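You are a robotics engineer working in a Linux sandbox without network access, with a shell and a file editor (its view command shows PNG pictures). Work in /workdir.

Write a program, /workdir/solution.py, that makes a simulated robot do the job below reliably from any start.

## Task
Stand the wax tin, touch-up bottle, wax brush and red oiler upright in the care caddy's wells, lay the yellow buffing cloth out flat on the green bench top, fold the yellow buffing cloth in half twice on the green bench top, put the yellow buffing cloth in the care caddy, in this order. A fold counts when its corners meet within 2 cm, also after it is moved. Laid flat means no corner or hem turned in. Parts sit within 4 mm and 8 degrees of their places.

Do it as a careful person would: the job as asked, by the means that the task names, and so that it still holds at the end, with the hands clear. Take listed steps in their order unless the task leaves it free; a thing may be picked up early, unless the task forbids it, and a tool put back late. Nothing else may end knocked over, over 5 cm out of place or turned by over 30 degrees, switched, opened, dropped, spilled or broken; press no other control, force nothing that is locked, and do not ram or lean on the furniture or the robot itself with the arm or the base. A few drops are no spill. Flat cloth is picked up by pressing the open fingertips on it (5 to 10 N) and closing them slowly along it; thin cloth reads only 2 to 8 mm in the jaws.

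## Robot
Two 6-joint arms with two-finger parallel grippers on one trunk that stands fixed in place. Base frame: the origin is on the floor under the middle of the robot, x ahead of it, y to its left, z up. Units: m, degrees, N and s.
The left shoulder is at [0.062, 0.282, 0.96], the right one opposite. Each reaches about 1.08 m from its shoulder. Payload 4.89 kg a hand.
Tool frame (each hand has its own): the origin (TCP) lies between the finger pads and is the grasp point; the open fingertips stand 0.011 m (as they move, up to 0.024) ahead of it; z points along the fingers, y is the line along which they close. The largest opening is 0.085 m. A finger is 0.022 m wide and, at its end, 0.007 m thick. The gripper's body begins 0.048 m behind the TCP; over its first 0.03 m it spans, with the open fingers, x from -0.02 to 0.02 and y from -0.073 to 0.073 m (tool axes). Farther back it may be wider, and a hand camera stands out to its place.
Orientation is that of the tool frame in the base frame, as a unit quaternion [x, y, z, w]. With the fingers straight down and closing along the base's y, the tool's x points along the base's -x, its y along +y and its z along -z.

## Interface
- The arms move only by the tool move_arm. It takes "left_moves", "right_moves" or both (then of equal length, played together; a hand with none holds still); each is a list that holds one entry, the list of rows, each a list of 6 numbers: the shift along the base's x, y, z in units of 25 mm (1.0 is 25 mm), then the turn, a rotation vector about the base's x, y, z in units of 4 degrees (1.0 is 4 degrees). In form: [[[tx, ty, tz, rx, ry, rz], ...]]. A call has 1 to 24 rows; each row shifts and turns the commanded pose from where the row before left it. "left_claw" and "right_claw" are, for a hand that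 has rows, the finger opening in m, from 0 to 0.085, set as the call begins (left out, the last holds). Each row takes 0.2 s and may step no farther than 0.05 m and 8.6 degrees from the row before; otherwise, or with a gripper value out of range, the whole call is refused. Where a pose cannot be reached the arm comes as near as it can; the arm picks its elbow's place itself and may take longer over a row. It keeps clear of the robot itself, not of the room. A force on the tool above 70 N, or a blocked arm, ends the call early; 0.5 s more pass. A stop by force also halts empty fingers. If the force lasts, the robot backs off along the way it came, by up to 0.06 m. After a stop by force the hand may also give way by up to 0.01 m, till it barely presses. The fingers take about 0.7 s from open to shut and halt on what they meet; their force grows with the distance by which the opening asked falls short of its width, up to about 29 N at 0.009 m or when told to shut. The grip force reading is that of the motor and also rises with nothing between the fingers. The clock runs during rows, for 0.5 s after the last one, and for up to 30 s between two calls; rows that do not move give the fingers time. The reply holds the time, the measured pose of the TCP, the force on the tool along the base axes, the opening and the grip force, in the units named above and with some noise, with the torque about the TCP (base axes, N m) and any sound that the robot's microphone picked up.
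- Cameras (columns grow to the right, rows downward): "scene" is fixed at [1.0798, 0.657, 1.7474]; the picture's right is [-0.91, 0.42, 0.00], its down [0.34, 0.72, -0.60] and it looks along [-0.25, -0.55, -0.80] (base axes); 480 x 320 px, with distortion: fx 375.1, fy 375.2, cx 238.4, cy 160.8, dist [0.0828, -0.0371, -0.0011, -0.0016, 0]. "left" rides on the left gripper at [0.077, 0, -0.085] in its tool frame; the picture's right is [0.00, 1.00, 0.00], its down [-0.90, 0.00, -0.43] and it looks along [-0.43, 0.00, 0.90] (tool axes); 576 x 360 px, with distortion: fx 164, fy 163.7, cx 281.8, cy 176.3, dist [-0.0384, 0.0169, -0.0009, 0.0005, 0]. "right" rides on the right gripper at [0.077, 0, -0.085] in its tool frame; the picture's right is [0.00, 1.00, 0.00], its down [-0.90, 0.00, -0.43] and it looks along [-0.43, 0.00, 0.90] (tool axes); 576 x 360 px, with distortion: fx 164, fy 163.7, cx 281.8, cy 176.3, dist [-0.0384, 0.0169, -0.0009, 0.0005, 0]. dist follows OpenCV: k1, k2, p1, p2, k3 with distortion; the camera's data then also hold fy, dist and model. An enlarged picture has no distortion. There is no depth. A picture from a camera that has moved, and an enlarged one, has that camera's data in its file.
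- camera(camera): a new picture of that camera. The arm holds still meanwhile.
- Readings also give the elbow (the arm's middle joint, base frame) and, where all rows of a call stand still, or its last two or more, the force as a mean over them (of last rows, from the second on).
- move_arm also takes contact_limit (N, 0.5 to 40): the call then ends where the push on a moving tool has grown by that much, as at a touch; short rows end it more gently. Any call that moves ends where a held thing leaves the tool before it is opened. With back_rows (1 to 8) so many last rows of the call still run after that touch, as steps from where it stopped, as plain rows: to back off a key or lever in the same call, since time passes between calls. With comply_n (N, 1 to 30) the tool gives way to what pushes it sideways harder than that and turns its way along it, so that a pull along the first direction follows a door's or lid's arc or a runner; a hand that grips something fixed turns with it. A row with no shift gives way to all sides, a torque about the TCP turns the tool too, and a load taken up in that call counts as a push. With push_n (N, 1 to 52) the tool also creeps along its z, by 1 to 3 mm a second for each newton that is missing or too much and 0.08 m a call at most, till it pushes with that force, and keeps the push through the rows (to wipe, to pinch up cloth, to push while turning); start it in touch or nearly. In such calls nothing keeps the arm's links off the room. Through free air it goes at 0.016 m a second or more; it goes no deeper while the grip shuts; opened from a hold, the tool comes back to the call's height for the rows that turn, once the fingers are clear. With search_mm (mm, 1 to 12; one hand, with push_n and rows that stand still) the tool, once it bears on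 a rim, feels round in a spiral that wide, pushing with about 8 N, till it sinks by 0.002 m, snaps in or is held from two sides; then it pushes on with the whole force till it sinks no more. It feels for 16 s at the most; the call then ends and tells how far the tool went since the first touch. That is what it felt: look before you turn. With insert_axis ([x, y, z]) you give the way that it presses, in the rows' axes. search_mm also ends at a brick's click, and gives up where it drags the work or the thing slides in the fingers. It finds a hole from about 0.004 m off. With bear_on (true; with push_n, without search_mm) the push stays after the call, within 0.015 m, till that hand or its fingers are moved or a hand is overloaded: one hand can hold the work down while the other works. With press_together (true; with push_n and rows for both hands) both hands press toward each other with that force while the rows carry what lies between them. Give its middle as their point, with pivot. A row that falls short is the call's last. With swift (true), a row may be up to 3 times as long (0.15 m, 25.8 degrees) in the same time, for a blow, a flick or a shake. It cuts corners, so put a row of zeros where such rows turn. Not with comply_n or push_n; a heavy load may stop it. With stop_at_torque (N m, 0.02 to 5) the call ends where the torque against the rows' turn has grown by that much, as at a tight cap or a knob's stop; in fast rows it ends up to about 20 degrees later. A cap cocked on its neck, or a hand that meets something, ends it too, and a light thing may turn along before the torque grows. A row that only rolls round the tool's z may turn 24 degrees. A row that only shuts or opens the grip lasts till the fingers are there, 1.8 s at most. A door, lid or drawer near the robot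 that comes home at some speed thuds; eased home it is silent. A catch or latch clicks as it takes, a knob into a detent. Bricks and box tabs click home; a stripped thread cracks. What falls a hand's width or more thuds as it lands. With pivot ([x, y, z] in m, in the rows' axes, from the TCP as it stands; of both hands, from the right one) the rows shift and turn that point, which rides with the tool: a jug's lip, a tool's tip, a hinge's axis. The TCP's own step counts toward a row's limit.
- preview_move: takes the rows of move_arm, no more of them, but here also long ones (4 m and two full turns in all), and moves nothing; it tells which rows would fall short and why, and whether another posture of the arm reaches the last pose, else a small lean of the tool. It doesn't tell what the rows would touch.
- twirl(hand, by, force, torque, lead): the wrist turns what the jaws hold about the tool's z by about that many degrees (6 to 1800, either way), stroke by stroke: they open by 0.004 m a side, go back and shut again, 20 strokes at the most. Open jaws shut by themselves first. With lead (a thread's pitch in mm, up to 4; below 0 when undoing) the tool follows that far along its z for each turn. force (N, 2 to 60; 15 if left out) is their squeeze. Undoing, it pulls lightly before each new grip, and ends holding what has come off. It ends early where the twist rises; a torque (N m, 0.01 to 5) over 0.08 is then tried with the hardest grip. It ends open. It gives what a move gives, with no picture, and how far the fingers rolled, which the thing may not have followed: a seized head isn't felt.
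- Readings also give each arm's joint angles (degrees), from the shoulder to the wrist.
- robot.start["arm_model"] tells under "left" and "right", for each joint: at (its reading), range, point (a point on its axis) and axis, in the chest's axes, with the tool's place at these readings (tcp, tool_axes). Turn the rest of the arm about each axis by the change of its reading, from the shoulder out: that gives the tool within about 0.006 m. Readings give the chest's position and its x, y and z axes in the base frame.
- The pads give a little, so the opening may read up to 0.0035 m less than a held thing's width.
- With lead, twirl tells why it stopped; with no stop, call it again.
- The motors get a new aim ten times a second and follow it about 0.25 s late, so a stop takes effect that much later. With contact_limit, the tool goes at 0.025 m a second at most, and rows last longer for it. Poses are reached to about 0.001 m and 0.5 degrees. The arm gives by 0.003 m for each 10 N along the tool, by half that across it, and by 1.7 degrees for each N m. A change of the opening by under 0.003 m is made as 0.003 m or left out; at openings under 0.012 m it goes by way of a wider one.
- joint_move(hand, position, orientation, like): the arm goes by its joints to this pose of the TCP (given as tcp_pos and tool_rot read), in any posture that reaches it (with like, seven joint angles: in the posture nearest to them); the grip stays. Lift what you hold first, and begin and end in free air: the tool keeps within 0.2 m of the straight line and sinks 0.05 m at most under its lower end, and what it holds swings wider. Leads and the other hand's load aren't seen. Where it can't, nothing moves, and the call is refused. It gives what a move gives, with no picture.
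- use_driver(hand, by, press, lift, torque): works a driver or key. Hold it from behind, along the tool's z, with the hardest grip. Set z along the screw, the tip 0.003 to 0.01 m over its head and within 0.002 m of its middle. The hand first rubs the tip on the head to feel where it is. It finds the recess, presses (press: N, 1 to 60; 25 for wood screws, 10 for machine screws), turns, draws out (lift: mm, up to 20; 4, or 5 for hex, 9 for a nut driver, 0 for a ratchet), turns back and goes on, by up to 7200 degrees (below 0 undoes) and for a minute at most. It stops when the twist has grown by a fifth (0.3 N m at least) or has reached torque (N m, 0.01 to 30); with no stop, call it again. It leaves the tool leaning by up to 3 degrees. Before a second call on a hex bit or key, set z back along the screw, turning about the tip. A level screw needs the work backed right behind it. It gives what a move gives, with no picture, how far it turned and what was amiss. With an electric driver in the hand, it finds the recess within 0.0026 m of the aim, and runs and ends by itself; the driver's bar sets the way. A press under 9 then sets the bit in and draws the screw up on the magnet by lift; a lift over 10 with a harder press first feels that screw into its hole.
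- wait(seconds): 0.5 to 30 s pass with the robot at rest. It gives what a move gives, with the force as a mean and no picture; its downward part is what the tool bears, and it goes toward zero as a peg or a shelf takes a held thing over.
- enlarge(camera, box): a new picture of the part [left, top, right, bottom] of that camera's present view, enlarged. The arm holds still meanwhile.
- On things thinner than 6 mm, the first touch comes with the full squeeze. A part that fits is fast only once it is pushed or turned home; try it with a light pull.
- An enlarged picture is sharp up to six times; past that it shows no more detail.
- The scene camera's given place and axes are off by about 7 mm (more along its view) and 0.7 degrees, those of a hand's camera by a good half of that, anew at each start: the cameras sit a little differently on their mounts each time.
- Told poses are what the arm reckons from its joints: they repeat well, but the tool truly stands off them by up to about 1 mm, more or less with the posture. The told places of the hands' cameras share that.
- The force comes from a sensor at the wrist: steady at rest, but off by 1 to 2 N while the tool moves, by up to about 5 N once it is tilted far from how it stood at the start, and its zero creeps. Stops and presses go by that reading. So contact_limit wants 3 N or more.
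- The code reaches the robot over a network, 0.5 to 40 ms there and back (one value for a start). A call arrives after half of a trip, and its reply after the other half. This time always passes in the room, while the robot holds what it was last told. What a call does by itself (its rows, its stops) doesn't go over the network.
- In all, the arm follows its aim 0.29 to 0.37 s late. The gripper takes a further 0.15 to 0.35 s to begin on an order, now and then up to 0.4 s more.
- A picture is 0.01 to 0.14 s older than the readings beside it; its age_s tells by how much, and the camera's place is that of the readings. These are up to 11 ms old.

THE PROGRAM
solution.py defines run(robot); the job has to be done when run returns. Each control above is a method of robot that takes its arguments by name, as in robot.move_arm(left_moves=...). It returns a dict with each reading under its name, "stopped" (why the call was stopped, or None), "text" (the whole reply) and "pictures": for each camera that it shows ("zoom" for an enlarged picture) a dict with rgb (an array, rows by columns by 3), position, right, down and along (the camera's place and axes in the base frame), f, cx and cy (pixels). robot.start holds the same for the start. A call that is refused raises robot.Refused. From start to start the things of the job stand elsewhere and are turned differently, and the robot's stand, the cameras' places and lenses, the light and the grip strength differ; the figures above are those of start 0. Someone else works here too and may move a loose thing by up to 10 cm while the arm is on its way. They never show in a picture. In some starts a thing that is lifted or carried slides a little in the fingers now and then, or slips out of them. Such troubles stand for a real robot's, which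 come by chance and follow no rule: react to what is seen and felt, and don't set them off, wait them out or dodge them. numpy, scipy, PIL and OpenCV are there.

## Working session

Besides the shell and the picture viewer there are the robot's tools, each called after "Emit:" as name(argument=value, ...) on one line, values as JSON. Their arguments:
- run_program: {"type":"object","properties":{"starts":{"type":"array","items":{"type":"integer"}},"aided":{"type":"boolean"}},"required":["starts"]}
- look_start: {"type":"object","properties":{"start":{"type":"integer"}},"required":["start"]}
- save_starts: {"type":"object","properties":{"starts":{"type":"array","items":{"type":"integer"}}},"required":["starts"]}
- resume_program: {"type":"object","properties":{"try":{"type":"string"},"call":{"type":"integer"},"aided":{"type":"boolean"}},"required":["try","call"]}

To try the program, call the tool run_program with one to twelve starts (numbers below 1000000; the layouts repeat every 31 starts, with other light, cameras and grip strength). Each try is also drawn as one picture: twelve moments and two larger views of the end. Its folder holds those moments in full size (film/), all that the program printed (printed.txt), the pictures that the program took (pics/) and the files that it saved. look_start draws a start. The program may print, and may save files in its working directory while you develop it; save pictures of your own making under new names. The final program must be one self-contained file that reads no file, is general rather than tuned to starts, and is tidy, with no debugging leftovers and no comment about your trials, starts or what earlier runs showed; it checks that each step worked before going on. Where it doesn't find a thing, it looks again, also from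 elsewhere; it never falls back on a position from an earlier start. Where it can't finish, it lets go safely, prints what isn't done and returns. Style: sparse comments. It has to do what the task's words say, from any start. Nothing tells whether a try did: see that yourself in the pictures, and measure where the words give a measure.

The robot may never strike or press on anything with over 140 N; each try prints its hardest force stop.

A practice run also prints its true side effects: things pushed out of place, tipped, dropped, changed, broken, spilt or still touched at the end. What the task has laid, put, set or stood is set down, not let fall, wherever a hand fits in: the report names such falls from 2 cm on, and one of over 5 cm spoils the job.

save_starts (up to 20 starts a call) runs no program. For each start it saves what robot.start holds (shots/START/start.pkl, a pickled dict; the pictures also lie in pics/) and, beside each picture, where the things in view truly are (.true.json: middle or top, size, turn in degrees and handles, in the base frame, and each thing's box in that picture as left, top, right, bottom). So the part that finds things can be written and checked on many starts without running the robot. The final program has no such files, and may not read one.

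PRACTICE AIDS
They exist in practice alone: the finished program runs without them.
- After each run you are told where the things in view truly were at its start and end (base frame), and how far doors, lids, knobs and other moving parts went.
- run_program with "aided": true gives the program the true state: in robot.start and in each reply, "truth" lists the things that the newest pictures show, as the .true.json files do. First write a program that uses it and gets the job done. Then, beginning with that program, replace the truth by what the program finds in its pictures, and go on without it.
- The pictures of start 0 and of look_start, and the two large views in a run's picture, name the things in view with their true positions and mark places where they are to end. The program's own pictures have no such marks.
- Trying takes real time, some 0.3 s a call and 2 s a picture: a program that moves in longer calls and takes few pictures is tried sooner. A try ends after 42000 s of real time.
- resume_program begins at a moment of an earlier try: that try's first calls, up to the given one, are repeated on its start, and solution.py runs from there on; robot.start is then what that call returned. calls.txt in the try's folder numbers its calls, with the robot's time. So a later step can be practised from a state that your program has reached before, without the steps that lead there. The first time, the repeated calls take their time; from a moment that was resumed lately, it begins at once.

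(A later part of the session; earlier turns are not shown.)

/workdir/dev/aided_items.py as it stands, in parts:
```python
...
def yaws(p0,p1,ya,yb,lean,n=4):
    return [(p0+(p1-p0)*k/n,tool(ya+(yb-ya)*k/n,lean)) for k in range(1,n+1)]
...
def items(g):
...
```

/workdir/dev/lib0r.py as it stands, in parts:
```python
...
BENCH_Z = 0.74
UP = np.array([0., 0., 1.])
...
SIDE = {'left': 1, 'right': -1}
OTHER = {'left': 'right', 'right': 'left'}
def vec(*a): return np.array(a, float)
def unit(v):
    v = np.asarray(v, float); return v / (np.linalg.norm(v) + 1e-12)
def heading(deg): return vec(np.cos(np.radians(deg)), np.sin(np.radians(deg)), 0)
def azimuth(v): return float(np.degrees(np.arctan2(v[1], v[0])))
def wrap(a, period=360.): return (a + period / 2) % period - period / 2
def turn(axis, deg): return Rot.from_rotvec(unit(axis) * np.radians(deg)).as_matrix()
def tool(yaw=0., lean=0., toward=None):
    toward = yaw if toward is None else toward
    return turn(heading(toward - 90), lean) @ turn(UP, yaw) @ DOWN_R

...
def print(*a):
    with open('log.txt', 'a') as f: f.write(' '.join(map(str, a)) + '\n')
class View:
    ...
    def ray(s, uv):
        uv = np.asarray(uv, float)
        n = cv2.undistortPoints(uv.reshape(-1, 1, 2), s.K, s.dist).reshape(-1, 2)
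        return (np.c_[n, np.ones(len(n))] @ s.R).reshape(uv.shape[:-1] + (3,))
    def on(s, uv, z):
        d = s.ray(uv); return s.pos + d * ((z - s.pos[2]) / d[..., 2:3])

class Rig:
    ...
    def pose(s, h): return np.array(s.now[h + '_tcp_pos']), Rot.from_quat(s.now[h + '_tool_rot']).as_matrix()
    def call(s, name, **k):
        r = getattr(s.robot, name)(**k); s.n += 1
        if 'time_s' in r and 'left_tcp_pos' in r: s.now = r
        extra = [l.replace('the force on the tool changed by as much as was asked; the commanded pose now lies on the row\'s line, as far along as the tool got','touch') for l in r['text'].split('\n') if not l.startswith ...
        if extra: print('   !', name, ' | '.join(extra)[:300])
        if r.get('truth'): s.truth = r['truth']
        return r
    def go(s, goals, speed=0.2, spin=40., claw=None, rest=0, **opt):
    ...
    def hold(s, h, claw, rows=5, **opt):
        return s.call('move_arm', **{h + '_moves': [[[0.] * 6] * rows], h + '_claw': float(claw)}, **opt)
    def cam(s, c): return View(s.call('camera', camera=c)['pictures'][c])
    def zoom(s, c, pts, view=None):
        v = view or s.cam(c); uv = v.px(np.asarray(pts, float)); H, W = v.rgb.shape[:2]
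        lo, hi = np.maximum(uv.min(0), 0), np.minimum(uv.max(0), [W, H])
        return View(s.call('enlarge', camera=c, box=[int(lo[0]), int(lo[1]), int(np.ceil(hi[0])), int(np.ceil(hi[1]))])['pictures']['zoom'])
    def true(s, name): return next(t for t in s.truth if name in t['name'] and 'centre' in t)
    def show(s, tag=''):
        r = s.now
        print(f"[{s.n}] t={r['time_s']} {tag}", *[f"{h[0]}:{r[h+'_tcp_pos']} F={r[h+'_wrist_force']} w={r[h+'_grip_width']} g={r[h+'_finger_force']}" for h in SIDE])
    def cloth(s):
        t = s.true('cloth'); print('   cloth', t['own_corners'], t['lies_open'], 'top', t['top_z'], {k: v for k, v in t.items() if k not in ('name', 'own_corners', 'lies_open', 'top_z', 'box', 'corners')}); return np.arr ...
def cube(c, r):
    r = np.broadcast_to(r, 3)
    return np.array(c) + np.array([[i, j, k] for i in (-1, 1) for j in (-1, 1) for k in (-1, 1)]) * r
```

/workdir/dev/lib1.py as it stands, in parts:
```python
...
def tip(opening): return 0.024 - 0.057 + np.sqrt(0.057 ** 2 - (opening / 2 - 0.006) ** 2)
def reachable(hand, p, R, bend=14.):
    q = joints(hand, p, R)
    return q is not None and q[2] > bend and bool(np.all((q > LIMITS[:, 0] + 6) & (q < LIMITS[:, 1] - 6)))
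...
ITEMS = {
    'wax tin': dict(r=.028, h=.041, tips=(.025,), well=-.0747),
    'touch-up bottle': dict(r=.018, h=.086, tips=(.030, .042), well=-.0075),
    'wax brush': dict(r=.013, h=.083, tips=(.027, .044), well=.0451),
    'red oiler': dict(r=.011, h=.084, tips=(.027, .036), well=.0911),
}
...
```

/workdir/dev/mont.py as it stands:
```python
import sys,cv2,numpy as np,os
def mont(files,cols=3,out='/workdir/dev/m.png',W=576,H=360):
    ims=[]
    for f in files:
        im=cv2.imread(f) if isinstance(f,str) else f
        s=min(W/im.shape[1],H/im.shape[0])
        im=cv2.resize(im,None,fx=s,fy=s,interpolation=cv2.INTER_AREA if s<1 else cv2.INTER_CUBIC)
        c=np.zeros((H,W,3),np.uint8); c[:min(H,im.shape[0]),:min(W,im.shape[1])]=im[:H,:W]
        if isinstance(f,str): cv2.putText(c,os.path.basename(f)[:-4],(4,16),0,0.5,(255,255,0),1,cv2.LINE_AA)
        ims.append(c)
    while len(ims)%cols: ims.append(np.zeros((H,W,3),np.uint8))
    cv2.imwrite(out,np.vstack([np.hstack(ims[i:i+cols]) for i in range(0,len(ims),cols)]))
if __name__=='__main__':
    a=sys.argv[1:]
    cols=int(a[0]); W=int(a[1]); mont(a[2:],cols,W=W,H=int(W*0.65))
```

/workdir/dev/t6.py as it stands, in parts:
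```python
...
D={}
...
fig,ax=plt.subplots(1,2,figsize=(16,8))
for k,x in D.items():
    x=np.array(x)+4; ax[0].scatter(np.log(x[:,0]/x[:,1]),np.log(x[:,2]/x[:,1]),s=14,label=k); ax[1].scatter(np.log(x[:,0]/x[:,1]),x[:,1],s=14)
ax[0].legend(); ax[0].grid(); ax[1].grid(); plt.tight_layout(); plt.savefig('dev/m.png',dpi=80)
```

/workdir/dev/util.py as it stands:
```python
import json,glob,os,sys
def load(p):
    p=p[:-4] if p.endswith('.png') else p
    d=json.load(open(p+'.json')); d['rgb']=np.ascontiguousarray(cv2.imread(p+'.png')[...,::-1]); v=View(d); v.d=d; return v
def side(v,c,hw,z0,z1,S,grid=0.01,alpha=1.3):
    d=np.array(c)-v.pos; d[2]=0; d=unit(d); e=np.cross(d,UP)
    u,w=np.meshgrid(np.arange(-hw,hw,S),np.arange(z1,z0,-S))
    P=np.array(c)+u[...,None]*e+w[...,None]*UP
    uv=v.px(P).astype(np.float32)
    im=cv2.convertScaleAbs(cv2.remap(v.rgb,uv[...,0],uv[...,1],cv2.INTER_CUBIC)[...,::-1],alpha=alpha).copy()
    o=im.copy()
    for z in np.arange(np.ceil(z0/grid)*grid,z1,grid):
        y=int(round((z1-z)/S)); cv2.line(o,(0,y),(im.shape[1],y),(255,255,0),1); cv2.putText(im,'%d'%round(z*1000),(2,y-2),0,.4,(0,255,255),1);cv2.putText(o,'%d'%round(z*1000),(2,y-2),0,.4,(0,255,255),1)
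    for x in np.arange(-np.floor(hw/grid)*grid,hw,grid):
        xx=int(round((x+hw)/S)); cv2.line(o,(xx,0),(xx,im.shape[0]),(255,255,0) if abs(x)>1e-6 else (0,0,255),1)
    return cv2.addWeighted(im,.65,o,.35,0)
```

View /workdir/dev/m.png

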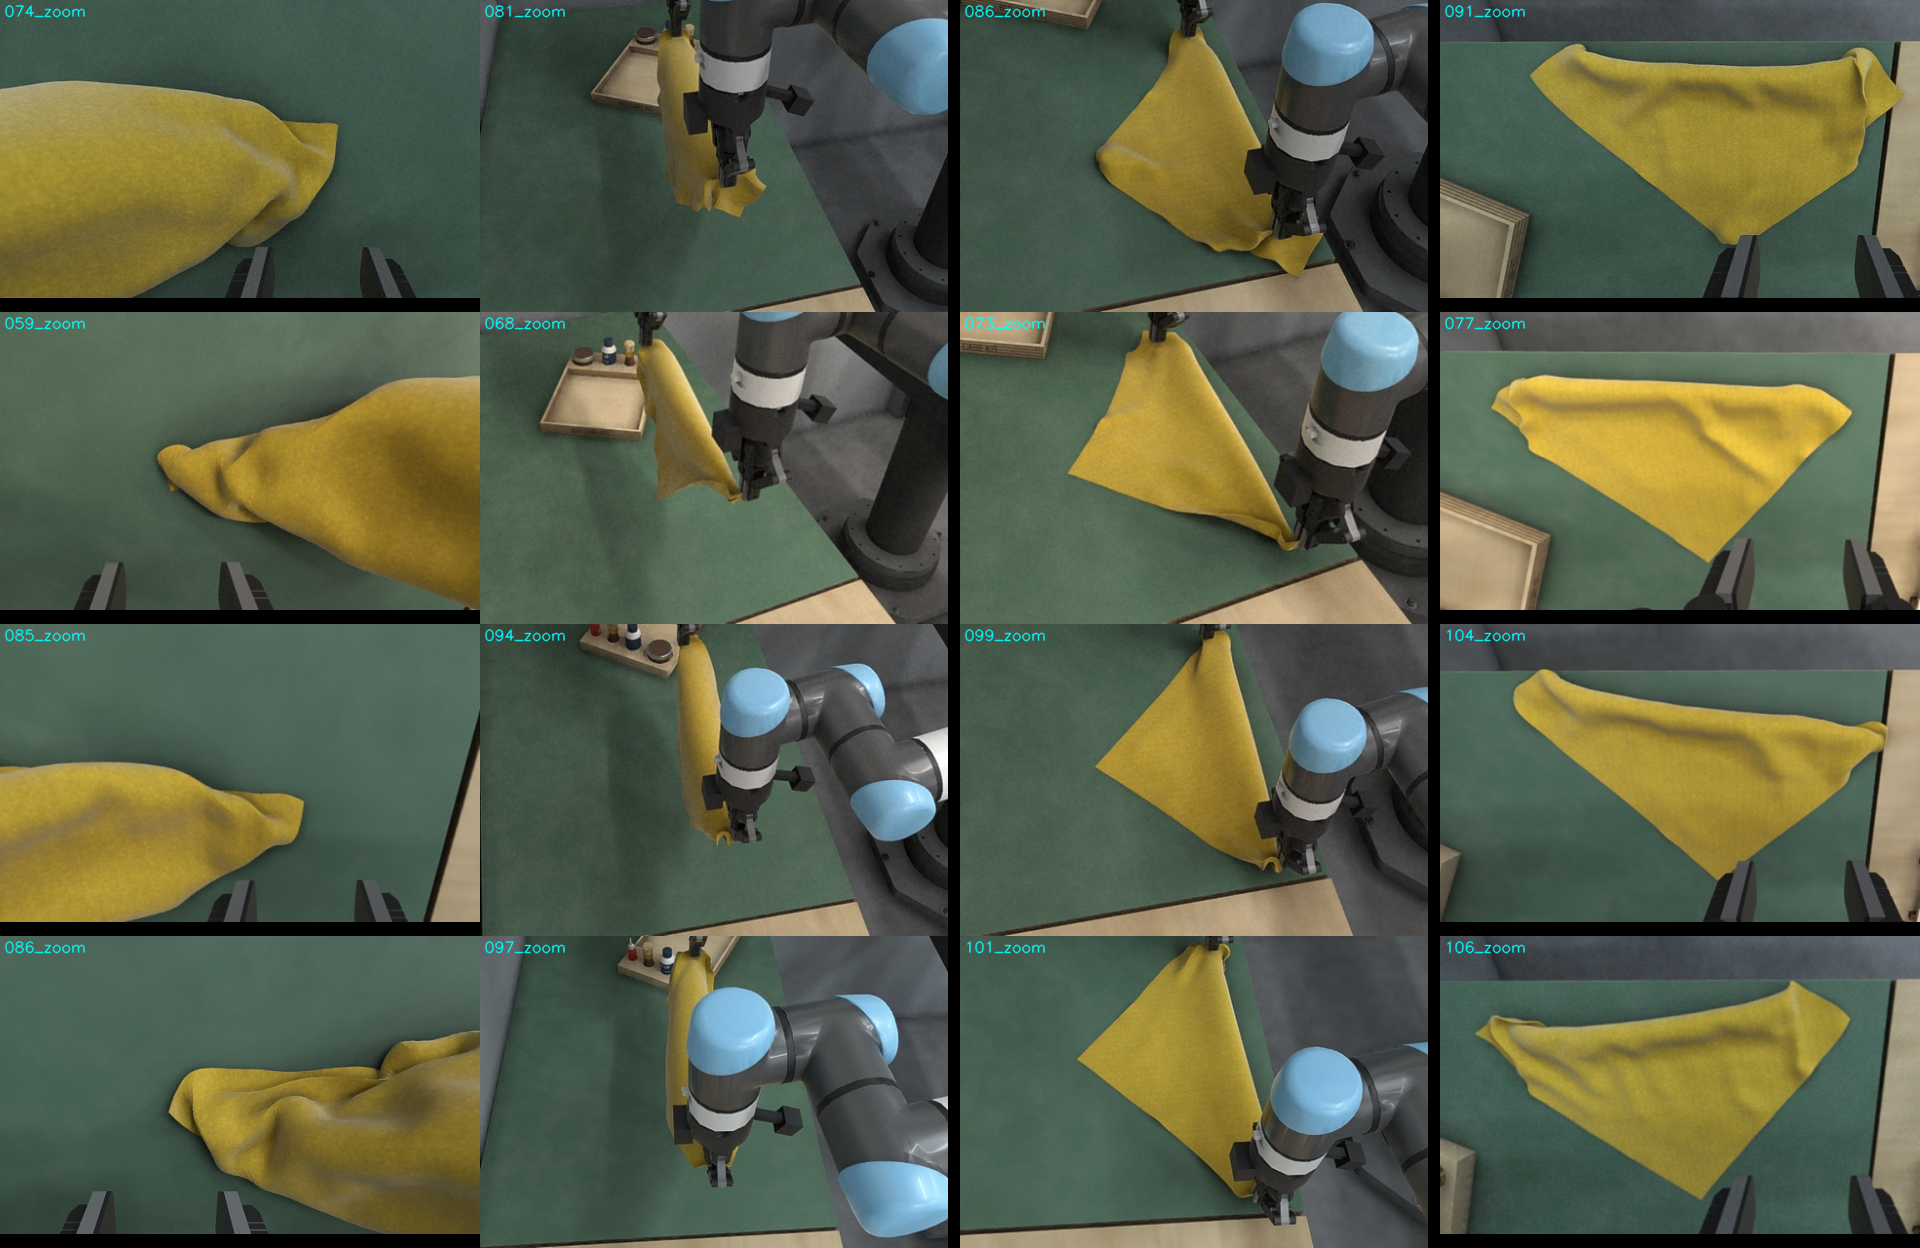

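```bash
cd /workdir && python3 dev/t6.py; python3 -c "import matplotlib; print(matplotlib.__version__)"
```

```text
Traceback (most recent call last):
  File "/workdir/dev/t6.py", line 3, in <module>
    import matplotlib; matplotlib.use('Agg'); import matplotlib.pyplot as plt
    ^^^^^^^^^^^^^^^^^
ModuleNotFoundError: No module named 'matplotlib'
Traceback (most recent call last):
  File "<string>", line 1, in <module>
    import matplotlib; print(matplotlib.__version__)
    ^^^^^^^^^^^^^^^^^
ModuleNotFoundError: No module named 'matplotlib'
```

```bash
cd /workdir && python3 - <<'E'
s=open('dev/t6.py').read()
s=s.replace("import matplotlib; matplotlib.use('Agg'); import matplotlib.pyplot as plt\n","")
s=s[:s.index('fig,ax')]+'''
for k,x in D.items():
    x=np.array(x)+4; p=(2,10,50,90,98)
    print('%8s'%k,len(x),'r',np.percentile(np.log(x[:,0]/x[:,1]),p).round(2),'b',np.percentile(np.log(x[:,2]/x[:,1]),p).round(2),'G',np.percentile(x[:,1],p).round())
'''
open('dev/t6.py','w').write(s)
E
python3 dev/t6.py
```

```text
   green 93 r [-0.3  -0.26 -0.23 -0.18 -0.17] b [-0.22 -0.2  -0.16 -0.12 -0.1 ] G [ 79.  89. 101. 116. 130.]
   cloth 216 r [0.12 0.14 0.18 0.21 0.25] b [-1.09 -1.04 -0.94 -0.71 -0.57] G [ 75. 103. 148. 169. 184.]
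    wood 45 r [0.06 0.08 0.11 0.14 0.15] b [-0.24 -0.23 -0.19 -0.16 -0.14] G [135. 151. 168. 188. 191.]
     tin 37 r [0.17 0.22 0.27 0.33 0.36] b [-0.28 -0.26 -0.2  -0.14 -0.1 ] G [50. 55. 70. 84. 89.]
     red 49 r [0.04 0.21 0.85 1.13 1.17] b [-0.21 -0.18 -0.12 -0.05 -0.  ] G [ 30.  35.  53. 112. 149.]
  handle 51 r [0.01 0.13 0.3  0.35 0.4 ] b [-0.64 -0.57 -0.36 -0.29 -0.15] G [ 33.  38.  57.  72. 135.]
    gold 47 r [-0.05  0.03  0.1   0.14  0.19] b [-1.02 -0.88 -0.32 -0.25 -0.18] G [ 48.  66. 100. 163. 197.]
 bristle 40 r [-0.01  0.04  0.09  0.14  0.18] b [-0.36 -0.31 -0.26 -0.22 -0.17] G [ 74. 114. 169. 213. 229.]
    navy 36 r [-0.34 -0.29 -0.24 -0.16 -0.15] b [-0.04  0.16  0.24  0.3   0.33] G [40. 50. 66. 78. 96.]
```

```bash
cd /workdir && cat > dev/cloth0.py <<'E'

def radial(h,p):
    d=np.asarray(p)[:2]-(.06,SIDE[h]*.42); return azimuth(d)+SIDE[h]*np.degrees(np.arcsin(.134/np.linalg.norm(d)))
def tips_at(h,P,yaw,flat=False,opening=0.,least=0):
    P=np.asarray(P,float)
    for lean in range(least,70,2):
        toward=yaw if flat else radial(h,P)
        if flat and abs(wrap(yaw-radial(h,P)))>90: toward+=180
        R=tool(yaw,lean,toward); p=P-R[:,2]*tip(opening)+UP*(.011*np.sin(np.radians(lean)) if flat else 0)
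        if reachable(h,p,R,20) and reachable(h,p+UP*.03,R): return p,R
    raise RuntimeError('unreachable %s %s'%(h,P))
def tips(g,h):
    p,R=g.pose(h); return p+R[:,2]*tip(g.now[h+'_grip_width'])
def yaw_of(R):
    z=R[:,2]; ax=np.cross(z,-UP); T=turn(ax,np.degrees(np.arcsin(min(1,np.linalg.norm(ax))))) if np.linalg.norm(ax)>1e-6 else np.eye(3)
    return wrap(azimuth((T@R)[:,1])-90)
def path(g,h,pts,n=3):
    P0,y0=tips(g,h),yaw_of(g.pose(h)[1]); out=[]
    for P,y in pts:
        y=y0 if y is None else y
        out+=[tips_at(h,P0+(P-P0)*k/n,y0+(y-y0)*k/n) for k in range(1,n+1)]; P0,y0=P,y
    return out
def lead(g,pts,n=3,**k): return g.go({h:path(g,h,p,n) for h,p in pts.items()},**k)
def tints(rgb,blur=1.):
    x=np.log(cv2.GaussianBlur(rgb.astype(np.float32),(0,0),blur)+4); return x[...,0]-x[...,1],x[...,2]-x[...,1],np.exp(x[...,1])
def yellow(rgb):
    r,b,G=tints(rgb); m=((r>0)&(b<-.47)&(G>22)).astype(np.uint8)
    return cv2.morphologyEx(m,cv2.MORPH_CLOSE,np.ones((5,5),np.uint8))
def outline(v,z=BENCH_Z+.002):
    cs=cv2.findContours(yellow(v.rgb),cv2.RETR_EXTERNAL,cv2.CHAIN_APPROX_NONE)[0]
    c=max(cs,key=cv2.contourArea)[:,0].astype(float); d=v.ray(c); c=c[d[:,2]<-.2*np.linalg.norm(d,axis=1)]
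    return v.on(c,z)
def tip_of(P,e,r=.035):
    c=P[np.argmax(P@e)]; i=int(np.argmax(P@e)); Q=np.roll(P,-i,0); far=np.linalg.norm(Q-c,axis=1)>r
    a,b=Q[np.argmax(far)],Q[::-1][np.argmax(far[::-1])]
    return c,unit(unit(a-c)+unit(b-c)),np.degrees(np.arccos(unit(a-c)@unit(b-c)))
def over(h,c,yaw,z):
    p,R=tips_at(h,vec(c[0],c[1],BENCH_Z+z)+.06*heading(yaw),yaw); return p,R
def pinch(g,spots,w=.05,steps=(0,)):
    def at(z): return {h:tips_at(h,vec(P[0],P[1],BENCH_Z+z),yaw,True,opening=w) for h,(P,yaw) in spots.items()}
    a,b=at(.05),at(.008)
    g.go({h:[a[h],b[h]] for h in spots},claw={h:w for h in spots})
    for h in spots:
        p,R=b[h]; g.go({h:(p-UP*.012,R)},contact_limit=4)
        g.hold(h,w,1,push_n=7)
        for s in steps: g.hold(h,s,3,push_n=7)
        g.show('pinch')
    return all(g.now[h+'_grip_width']>.0008 for h in spots)
def take(g,h,c,e,yaw0,bite=.022):
    for k in range(3):
        lead(g,{h:[(vec(c[0],c[1],BENCH_Z+.13)+.06*heading(yaw0),yaw0)]},claw={h:.05},speed=.24,spin=42)
        v=g.zoom(h,cube(c,[.09,.09,0])); c,d,ang=tip_of(outline(v),e)
        yaw=yaw0+np.clip(wrap(azimuth(d)-yaw0,180),-35,35); print('   tip',c.round(3),round(azimuth(d)),round(ang))
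        if pinch(g,{h:(c+d*bite,yaw)}): return True
        lead(g,{h:[(tips(g,h)+UP*.05,None)]},1,claw={h:.05}); bite+=.008
def stretch(g,start,most,x,y,z,yaws):
    lead(g,{h:[(vec(x,y+SIDE[h]*start/2,z),yaws[h])] for h in SIDE},speed=.2,spin=42)
    g.go({h:(g.pose(h)[0]+vec(0,SIDE[h]*(most-start)/2,0),g.pose(h)[1]) for h in SIDE},contact_limit=3.5)
    d=np.linalg.norm(tips(g,'left')-tips(g,'right')); g.show('stretch %.3f'%d); return d
def release(g,hands,w=.05):
    g.go({h:g.pose(h) for h in hands},claw={h:w for h in hands},rest=2)
    g.go({h:(g.pose(h)[0]+UP*.07,g.pose(h)[1]) for h in hands},speed=.15)
def to_flat(g,sv):
    t=g.true('cloth'); m=np.array(t['centre']); g.cloth()
    b=next(t for t in g.truth if 'bench' in t['name'])['top']; X0=b[0]-.315; Y1=b[1]+.51
    X=X0+.13; Ym=Y1-.2
    lead(g,{'left':[(vec(m[0]-.05,m[1],.98),0)]},speed=.24)
    P=outline(g.zoom('left',cube(m,[.12,.17,0])),.755); e=heading(90)
    take(g,'left',tip_of(P,e)[0],e,-90 if 1 else 0)
    h='left'
    for rnd in range(5):
        s=SIDE[h]; o=OTHER[h]; Y=-s*90
        lead(g,{h:[(tips(g,h)+UP*.12,None),(vec(X,Ym-s*.1,1.19),Y)]},speed=.24,spin=42,rest=2); g.cam('scene'); C=g.cloth(); print('   drop %.3f'%(tips(g,h)[2]-C[:,2].min()))
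        lead(g,{h:[(vec(X,Ym+s*.2,.9),Y)]},speed=.16); g.cam('scene'); C=g.cloth()
        e=heading(-s*90); c=C[np.argmax(C@e)]
        if not take(g,o,c,e,-Y): return
        d=tips(g,h)-tips(g,o); est=d[2]+np.hypot(*d[:2]); print('   est %.3f'%est)
        if est>.385:
            lead(g,{o:[(tips(g,o)+UP*.08,None)]},1)
            D=stretch(g,est-.09,.44,X0+.22,Ym,1.0,{'left':-90,'right':90})
            if D>.35: break
            lead(g,{k:[(vec(X,Ym+SIDE[k]*(D-.02)/2,.8),None)] for k in SIDE})
        else: lead(g,{h:[(vec(X,Ym+s*.22,.79),None)]})
        release(g,[h]); lead(g,{h:[(vec(X-.08,Ym+s*.28,1.0),Y)]},speed=.24); h=o
    D-=.008
    lead(g,{k:[(vec(X0+.29,Ym+SIDE[k]*D/2,.97),None),(vec(X0+.05,Ym+SIDE[k]*D/2,.755),None)] for k in SIDE},speed=.14)
    release(g,['left']); g.cam('scene'); C=g.cloth()
    if not take(g,'left',C[np.argmax(C[:,0])],heading(0),0): return
    lead(g,{k:[(tips(g,k)+UP*.1,None)] for k in SIDE},1)
    D=stretch(g,.22,.32,X0+.06,Ym,1.06,{'left':45,'right':135})-.006
    g.zoom('scene',cube(vec(X0+.06,Ym,.92),[.05,.2,.18]),sv); g.cloth()
    lead(g,{k:[(vec(X0+.02,Ym+SIDE[k]*D/2,1.05),None),(vec(X0+.15,Ym+SIDE[k]*D/2,.93),None),(vec(X0+.325,Ym+SIDE[k]*D/2,.752),None)] for k in SIDE},speed=.16)
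    g.zoom('scene',cube(vec(X0+.18,Ym,.75),[.18,.18,.02]),sv); g.cloth()
    release(g,list(SIDE))
    lead(g,{'left':[(vec(X0+.22,Ym,1.0),0)],'right':[(vec(X0+.1,Ym-.35,1.0),0)]},speed=.24,spin=42,claw={'left':.085})
    g.zoom('left',cube(vec(X0+.18,Ym,.74),[.2,.2,.0])); print('FLAT?',g.n); return g.cloth()
E
cat > dev/e5.py <<'E'
def run(robot):
    g=Rig(robot); sv=View(robot.start['pictures']['scene'])
    T0=time.time()
    W=items(g); print('ITEMS DONE real',time.time()-T0, g.n)
    to_flat(g,sv)
    print('real',time.time()-T0)
E
sed -i "s/'right joints', 'taken')/'right joints', 'taken', 'stops so far')/" dev/lib0r.py
cat dev/lib0r.py dev/lib1.py dev/aided_items.py dev/cloth0.py dev/e5.py > solution.py
cat > dev/lg.sh <<'E'
#!/bin/bash
# lg.sh RUN PATTERN
for d in /workdir/runs/$1_*; do echo == ${d##*_}; sed -n '/ITEMS DONE/,$p' $d/log.txt | grep -v "touch$" | grep -E "$2" | sed -E 's/ g=[0-9.]+//g; s/ \{.centre.*//; s/F=\[[^]]*\] //g' | cut -c1-${3:-150}; done
E
chmod +x dev/lg.sh
```

```text
(no output)
```

Emit:
run_program(starts=[0,3,5,6,20,22], aided=true)

```text
start 0: the program crashed; ended at 227 s after 136 calls; force stops 0; side effects: ck cloth is still touched; picture: runs/008_start0/film.png
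truly, at the start (base frame, m): care caddy middle [0.886, -0.219, 0.753], turned 78.0 degrees; small wax tin middle [0.764, -0.012, 0.76], turned 125.0 degrees; touch-up bottle middle [0.763, 0.406, 0.783], turned -152.0 degrees; wax brush middle [0.685, 0.385, 0.782], turned -161.0 degrees; red oiler middle [0.689, 0.136, 0.782], turned -166.0 degrees; yellow buffing cloth middle [0.849, 0.241, 0.761], its own corners [[0.796, 0.24, 0.741], [0.845, 0.138, 0.742], [0.79, 0.226, 0.768], [0.847, 0.356, 0.741]], 17% lying open; green bench top top [0.92, -0.025, 0.74], turned -90.0 degrees; care caddy top [0.923, -0.227, 0.746], turned 78.0 degrees; model drawer middle [0.704, 0.645, 0.765], turned -93.0 degrees
truly, at the end (base frame, m): care caddy middle [0.886, -0.219, 0.753], turned 78.0 degrees; small wax tin middle [0.763, -0.269, 0.766], turned 124.0 degrees; touch-up bottle middle [0.777, -0.203, 0.789], turned -152.0 degrees; wax brush middle [0.788, -0.152, 0.788], turned 68.0 degrees; red oiler middle [0.798, -0.107, 0.788], turned -166.0 degrees; yellow buffing cloth middle [0.736, 0.406, 0.762], its own corners [[0.721, 0.472, 0.755], [0.758, 0.288, 0.741], [0.777, 0.322, 0.741], [0.748, 0.473, 0.767]], 21% lying open; green bench top top [0.92, -0.025, 0.74], turned -90.0 degrees; care caddy top [0.923, -0.227, 0.746], turned 78.0 degrees
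Traceback (most recent call last):
  File "solution.py", line 333, in run
    to_flat(g,sv)
    ~~~~~~~^^^^^^
  File "solution.py", line 317, in to_flat
    D-=.008
    ^
UnboundLocalError: cannot access local variable 'D' where it is not associated with a value

start 3: the program ran to its end; ended at 230 s after 131 calls; force stops 0; side effects: none; picture: runs/008_start3/film.png
truly, at the start (base frame, m): care caddy middle [0.815, -0.25, 0.753], turned -145.0 degrees; small wax tin middle [0.67, 0.159, 0.76], turned -170.0 degrees; touch-up bottle middle [0.708, 0.278, 0.783], turned 1.0 degrees; wax brush middle [0.761, 0.132, 0.782], turned 140.0 degrees; red oiler middle [0.625, -0.032, 0.782], turned -84.0 degrees; yellow buffing cloth middle [0.904, 0.194, 0.765], its own corners [[0.852, 0.199, 0.741], [0.899, 0.082, 0.743], [0.844, 0.18, 0.766], [0.879, 0.253, 0.741]], 16% lying open; green bench top top [0.92, -0.125, 0.74], turned -90.0 degrees; care caddy top [0.793, -0.219, 0.746], turned -145.0 degrees; model drawer middle [0.704, 0.545, 0.765], turned -93.0 degrees
truly, at the end (base frame, m): care caddy middle [0.815, -0.25, 0.753], turned -145.0 degrees; small wax tin middle [0.939, -0.297, 0.766], turned -170.0 degrees; touch-up bottle middle [0.884, -0.335, 0.789], turned -19.0 degrees; wax brush middle [0.842, -0.365, 0.788], turned 139.0 degrees; red oiler middle [0.804, -0.392, 0.788], turned -84.0 degrees; yellow buffing cloth middle [0.795, 0.168, 0.744], its own corners [[0.938, 0.315, 0.741], [0.935, 0.083, 0.741], [0.651, 0.048, 0.757], [0.653, 0.314, 0.751]], 79% lying open; green bench top top [0.92, -0.125, 0.74], turned -90.0 degrees; care caddy top [0.793, -0.219, 0.746], turned -145.0 degrees; bed slat middle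 [0.89, 0.488, 0.753], turned -90.0 degrees; bed slat middle [0.89, 0.529, 0.753], turned -90.0 degrees

start 5: the program crashed; ended at 81 s after 47 calls; force stops 0; side effects: none; picture: runs/008_start5/film.png
truly, at the start (base frame, m): care caddy middle [0.835, -0.256, 0.753], turned 152.0 degrees; small wax tin middle [0.703, 0.012, 0.76], turned -43.0 degrees; touch-up bottle middle [0.707, 0.132, 0.783], turned -105.0 degrees; wax brush middle [0.822, -0.011, 0.782], turned -139.0 degrees; red oiler middle [0.649, 0.114, 0.782], turned -96.0 degrees; yellow buffing cloth middle [0.925, 0.228, 0.765], its own corners [[0.864, 0.237, 0.741], [0.91, 0.132, 0.741], [0.86, 0.193, 0.768], [0.96, 0.331, 0.741]], 16% lying open; green bench top top [0.92, -0.125, 0.74], turned -90.0 degrees; care caddy top [0.853, -0.223, 0.746], turned 152.0 degrees
truly, at the end (base frame, m): care caddy middle [0.833, -0.258, 0.753], turned 152.0 degrees; small wax tin middle [0.848, -0.392, 0.766], turned -44.0 degrees; touch-up bottle middle [0.788, -0.359, 0.789], turned -104.0 degrees; wax brush middle [0.741, -0.333, 0.788], turned -139.0 degrees; red oiler middle [0.701, -0.312, 0.788], turned -96.0 degrees; yellow buffing cloth middle [0.925, 0.228, 0.765], its own corners [[0.864, 0.237, 0.741], [0.91, 0.132, 0.741], [0.86, 0.193, 0.768], [0.96, 0.331, 0.741]], 16% lying open; bed slat middle [0.89, 0.488, 0.753], turned -90.0 degrees; bed slat middle [0.89, 0.529, 0.753], turned -90.0 degrees; bed slat middle [0.89, 0.57, 0.753], turned -90.0 degrees; slat rest middle [0.89, 0.59, 0.745], turned -90.0 degrees; bed slat middle [0.89, 0.611, 0.753], turned -90.0 degrees; model drawer middle [0.704, 0.545, 0.765], turned -93.0 degrees; bed slat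 middle [0.89, 0.652, 0.753], turned -90.0 degrees; bed slat middle [0.89, 0.693, 0.753], turned -90.0 degrees
Traceback (most recent call last):
  File "solution.py", line 333, in run
    to_flat(g,sv)
    ~~~~~~~^^^^^^
  File "solution.py", line 301, in to_flat
    take(g,'left',tip_of(P,e)[0],e,-90 if 1 else 0)
    ~~~~^^^^^^^^^^^^^^^^^^^^^^^^^^^^^^^^^^^^^^^^^^^
  File "solution.py", line 286, in take
    if pinch(g,{h:(c+d*bite,yaw)}): return True
       ~~~~~^^^^^^^^^^^^^^^^^^^^^^
  File "solution.py", line 273, in pinch
    a,b=at(.05),at(.008)
        ~~^^^^^
  File "solution.py", line 272, in at
    def at(z): return {h:tips_at(h,vec(P[0],P[1],BENCH_Z+z),yaw,True,opening=w) for h,(P,yaw) in spots.items()}
                         ~~~~~~~^^^^^^^^^^^^^^^^^^^^^^^^^^^^^^^^^^^^^^^^^^^^^^^
  File "solution.py", line 243, in tips_at
    raise RuntimeError('unreachable %s %s'%(h,P))
RuntimeError: unreachable left [0.96800551 0.31992002 0.79      ]

start 6: the program ran to its end; ended at 140 s after 86 calls; force stops 0; side effects: none; picture: runs/008_start6/film.png
truly, at the start (base frame, m): care caddy middle [0.856, -0.24, 0.753], turned 152.0 degrees; small wax tin middle [0.75, 0.026, 0.76], turned -52.0 degrees; touch-up bottle middle [0.649, -0.04, 0.783], turned 78.0 degrees; wax brush middle [0.717, 0.256, 0.782], turned 127.0 degrees; red oiler middle [0.712, 0.106, 0.782], turned -29.0 degrees; yellow buffing cloth middle [0.918, 0.22, 0.761], its own corners [[0.855, 0.235, 0.741], [0.872, 0.13, 0.741], [0.864, 0.193, 0.782], [0.98, 0.361, 0.741]], 18% lying open; green bench top top [0.92, -0.125, 0.74], turned -90.0 degrees; care caddy top [0.873, -0.206, 0.746], turned 152.0 degrees; model drawer middle [0.704, 0.545, 0.765], turned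 -93.0 degrees
truly, at the end (base frame, m): care caddy middle [0.856, -0.24, 0.753], turned 152.0 degrees; small wax tin middle [0.87, -0.372, 0.766], turned -53.0 degrees; touch-up bottle middle [0.81, -0.341, 0.789], turned 78.0 degrees; wax brush middle [0.765, -0.317, 0.788], turned 86.0 degrees; red oiler middle [0.724, -0.294, 0.788], turned -28.0 degrees; yellow buffing cloth middle [0.809, 0.16, 0.747], its own corners [[0.746, 0.089, 0.741], [0.952, 0.041, 0.741], [0.95, 0.33, 0.75], [0.627, 0.288, 0.743]], 68% lying open; green bench top top [0.92, -0.125, 0.74], turned -90.0 degrees; care caddy top [0.873, -0.206, 0.746], turned 152.0 degrees; bed slat middle [0.89, 0.488, 0.753], turned -90.0 degrees; bed slat middle [0.89, 0.529, 0.753], turned -90.0 degrees

start 20: the program ran to its end; ended at 149 s after 86 calls; force stops 0; side effects: none; picture: runs/008_start20/film.png
truly, at the start (base frame, m): care caddy middle [0.916, -0.217, 0.753], turned 143.0 degrees; small wax tin middle [0.741, 0.021, 0.76], turned 6.0 degrees; touch-up bottle middle [0.685, 0.181, 0.783], turned 95.0 degrees; wax brush middle [0.779, 0.101, 0.782], turned -126.0 degrees; red oiler middle [0.678, 0.296, 0.782], turned 26.0 degrees; yellow buffing cloth middle [0.826, 0.278, 0.764], its own corners [[0.756, 0.277, 0.741], [0.798, 0.184, 0.741], [0.761, 0.255, 0.766], [0.907, 0.399, 0.742]], 17% lying open; green bench top top [0.92, -0.075, 0.74], turned -90.0 degrees; care caddy top [0.939, -0.186, 0.746], turned 143.0 degrees
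truly, at the end (base frame, m): care caddy middle [0.916, -0.217, 0.753], turned 143.0 degrees; small wax tin middle [0.91, -0.349, 0.766], turned 5.0 degrees; touch-up bottle middle [0.857, -0.309, 0.789], turned 95.0 degrees; wax brush middle [0.814, -0.277, 0.788], turned -146.0 degrees; red oiler middle [0.777, -0.25, 0.788], turned -34.0 degrees; yellow buffing cloth middle [0.844, 0.262, 0.747], its own corners [[0.943, 0.365, 0.741], [0.939, 0.098, 0.764], [0.95, 0.373, 0.742], [0.635, 0.348, 0.758]], 41% lying open; green bench top top [0.92, -0.075, 0.74], turned -90.0 degrees; care caddy top [0.939, -0.186, 0.746], turned 143.0 degrees; bed slat middle [0.89, 0.538, 0.753], turned -90.0 degrees; bed slat middle [0.89, 0.579, 0.753], turned -90.0 degrees

start 22: the program ran to its end; ended at 189 s after 116 calls; force stops 0; side effects: none; picture: runs/008_start22/film.png
truly, at the start (base frame, m): care caddy middle [0.93, -0.376, 0.753], turned 9.0 degrees; small wax tin middle [0.853, -0.122, 0.76], turned -27.0 degrees; touch-up bottle middle [0.657, -0.01, 0.783], turned -74.0 degrees; wax brush middle [0.786, -0.008, 0.782], turned -133.0 degrees; red oiler middle [0.798, 0.095, 0.782], turned 92.0 degrees; yellow buffing cloth middle [0.879, 0.166, 0.761], its own corners [[0.815, 0.143, 0.741], [0.896, 0.077, 0.741], [0.837, 0.112, 0.781], [0.906, 0.279, 0.741]], 19% lying open; green bench top top [0.92, -0.125, 0.74], turned -90.0 degrees; care caddy top [0.937, -0.413, 0.746], turned 9.0 degrees
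truly, at the end (base frame, m): care caddy middle [0.93, -0.376, 0.753], turned 9.0 degrees; small wax tin middle [0.838, -0.279, 0.766], turned -27.0 degrees; touch-up bottle middle [0.905, -0.269, 0.789], turned -74.0 degrees; wax brush middle [0.957, -0.26, 0.788], turned -143.0 degrees; red oiler middle [1.003, -0.253, 0.788], turned 92.0 degrees; yellow buffing cloth middle [0.823, 0.179, 0.748], its own corners [[0.923, 0.047, 0.741], [0.761, 0.035, 0.743], [0.65, 0.309, 0.747], [0.937, 0.325, 0.756]], 63% lying open; green bench top top [0.92, -0.125, 0.74], turned -90.0 degrees; care caddy top [0.937, -0.413, 0.746], turned 9.0 degrees; bed slat middle [0.89, 0.488, 0.753], turned -90.0 degrees; bed slat middle [0.89, 0.529, 0.753], turned -90.0 degrees
```

```bash
cd /workdir; dev/lg.sh 008 "drop|est|real|!|stretch|tip|FLAT" 60 | tr '\n' ';' | sed 's/==/\n==/g; s/  */ /g'; python3 dev/mont.py 6 320 $(for d in runs/008_*; do ls $d/pics/*zoom.png | tail -6; done)
```

```text
== start0;ITEMS DONE real 80.88790011405945 51; tip [0.857 0.363 0.742] -70 88; drop 0.306; tip [0.726 0.242 0.742] 62 106; est 0.379; drop 0.360; tip [0.678 0.259 0.742] -107 100; est 0.320; drop 0.337; tip [0.774 0.236 0.742] 107 116; est 0.379; drop 0.302; tip [0.705 0.3 0.742] -92 112; est 0.350; drop 0.302; tip [0.763 0.255 0.742] 83 99; est 0.363;
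== start20;ITEMS DONE real 61.6411018371582 40; tip [0.903 0.397 0.742] -104 78; drop 0.391; tip [0.735 0.128 0.742] 101 84; est 0.443;[64] t=110.7 stretch 0.415 l:[0.8249, 0.4418, 1.0237] w=0.00; tip [0.842 0.2 0.742] -178 90;[78] t=136.1 stretch 0.257 l:[0.6646, 0.3628, 1.0838] w=0.00;FLAT? 86;real 358.4219844341278;
== start22;ITEMS DONE real 56.111701250076294 40; tip [0.917 0.303 0.742] -107 88; drop 0.321; tip [0.728 0.185 0.742] 74 118; est 0.334; drop 0.264; tip [0.746 0.139 0.742] -128 93; est 0.295; drop 0.412; tip [0.719 0.09 0.742] 123 100; est 0.435;[94] t=150.8 stretch 0.428 l:[0.8247, 0.3994, 1.0239] w=0.00; tip [0.853 0.168 0.742] 175 118;[108] t=177.5 stretch 0.279 l:[0.6657, 0.3252, 1.0843] w=0.0;FLAT? 116;real 595.6552438735962;
== start3;ITEMS DONE real 65.45731830596924 40; tip [0.902 0.302 0.742] -72 109; drop 0.274; tip [0.743 0.196 0.742] 115 112; est 0.324; drop 0.283; tip [0.779 0.184 0.742] -110 109; est 0.339; drop 0.319; tip [0.752 0.153 0.742] 84 134; est 0.368; drop 0.376; tip [0.724 0.281 0.742] -77 91; est 0.434;[109] t=193.3 stretch 0.428 l:[0.825, 0.3988, 1.0237] w=0.00; tip [0.842 0.129 0.742] -176 99;[123] t=218.3 stretch 0.238 l:[0.6652, 0.3047, 1.0836] w=0.0;FLAT? 131;real 708.300952911377;
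== start5;ITEMS DONE real 67.56542038917542 41; tip [0.969 0.342 0.742] -93 80;
== start6;ITEMS DONE real 60.217952728271484 40; tip [0.981 0.363 0.742] -83 65; drop 0.390; tip [0.74 0.07 0.742] 105 98; est 0.450;[64] t=102.3 stretch 0.402 l:[0.825, 0.3866, 1.024] w=0.0032; tip [0.845 0.171 0.742] -170 93;[78] t=127.5 stretch 0.260 l:[0.6647, 0.3147, 1.0837] w=0.00;FLAT? 86;real 350.67096042633057;
```

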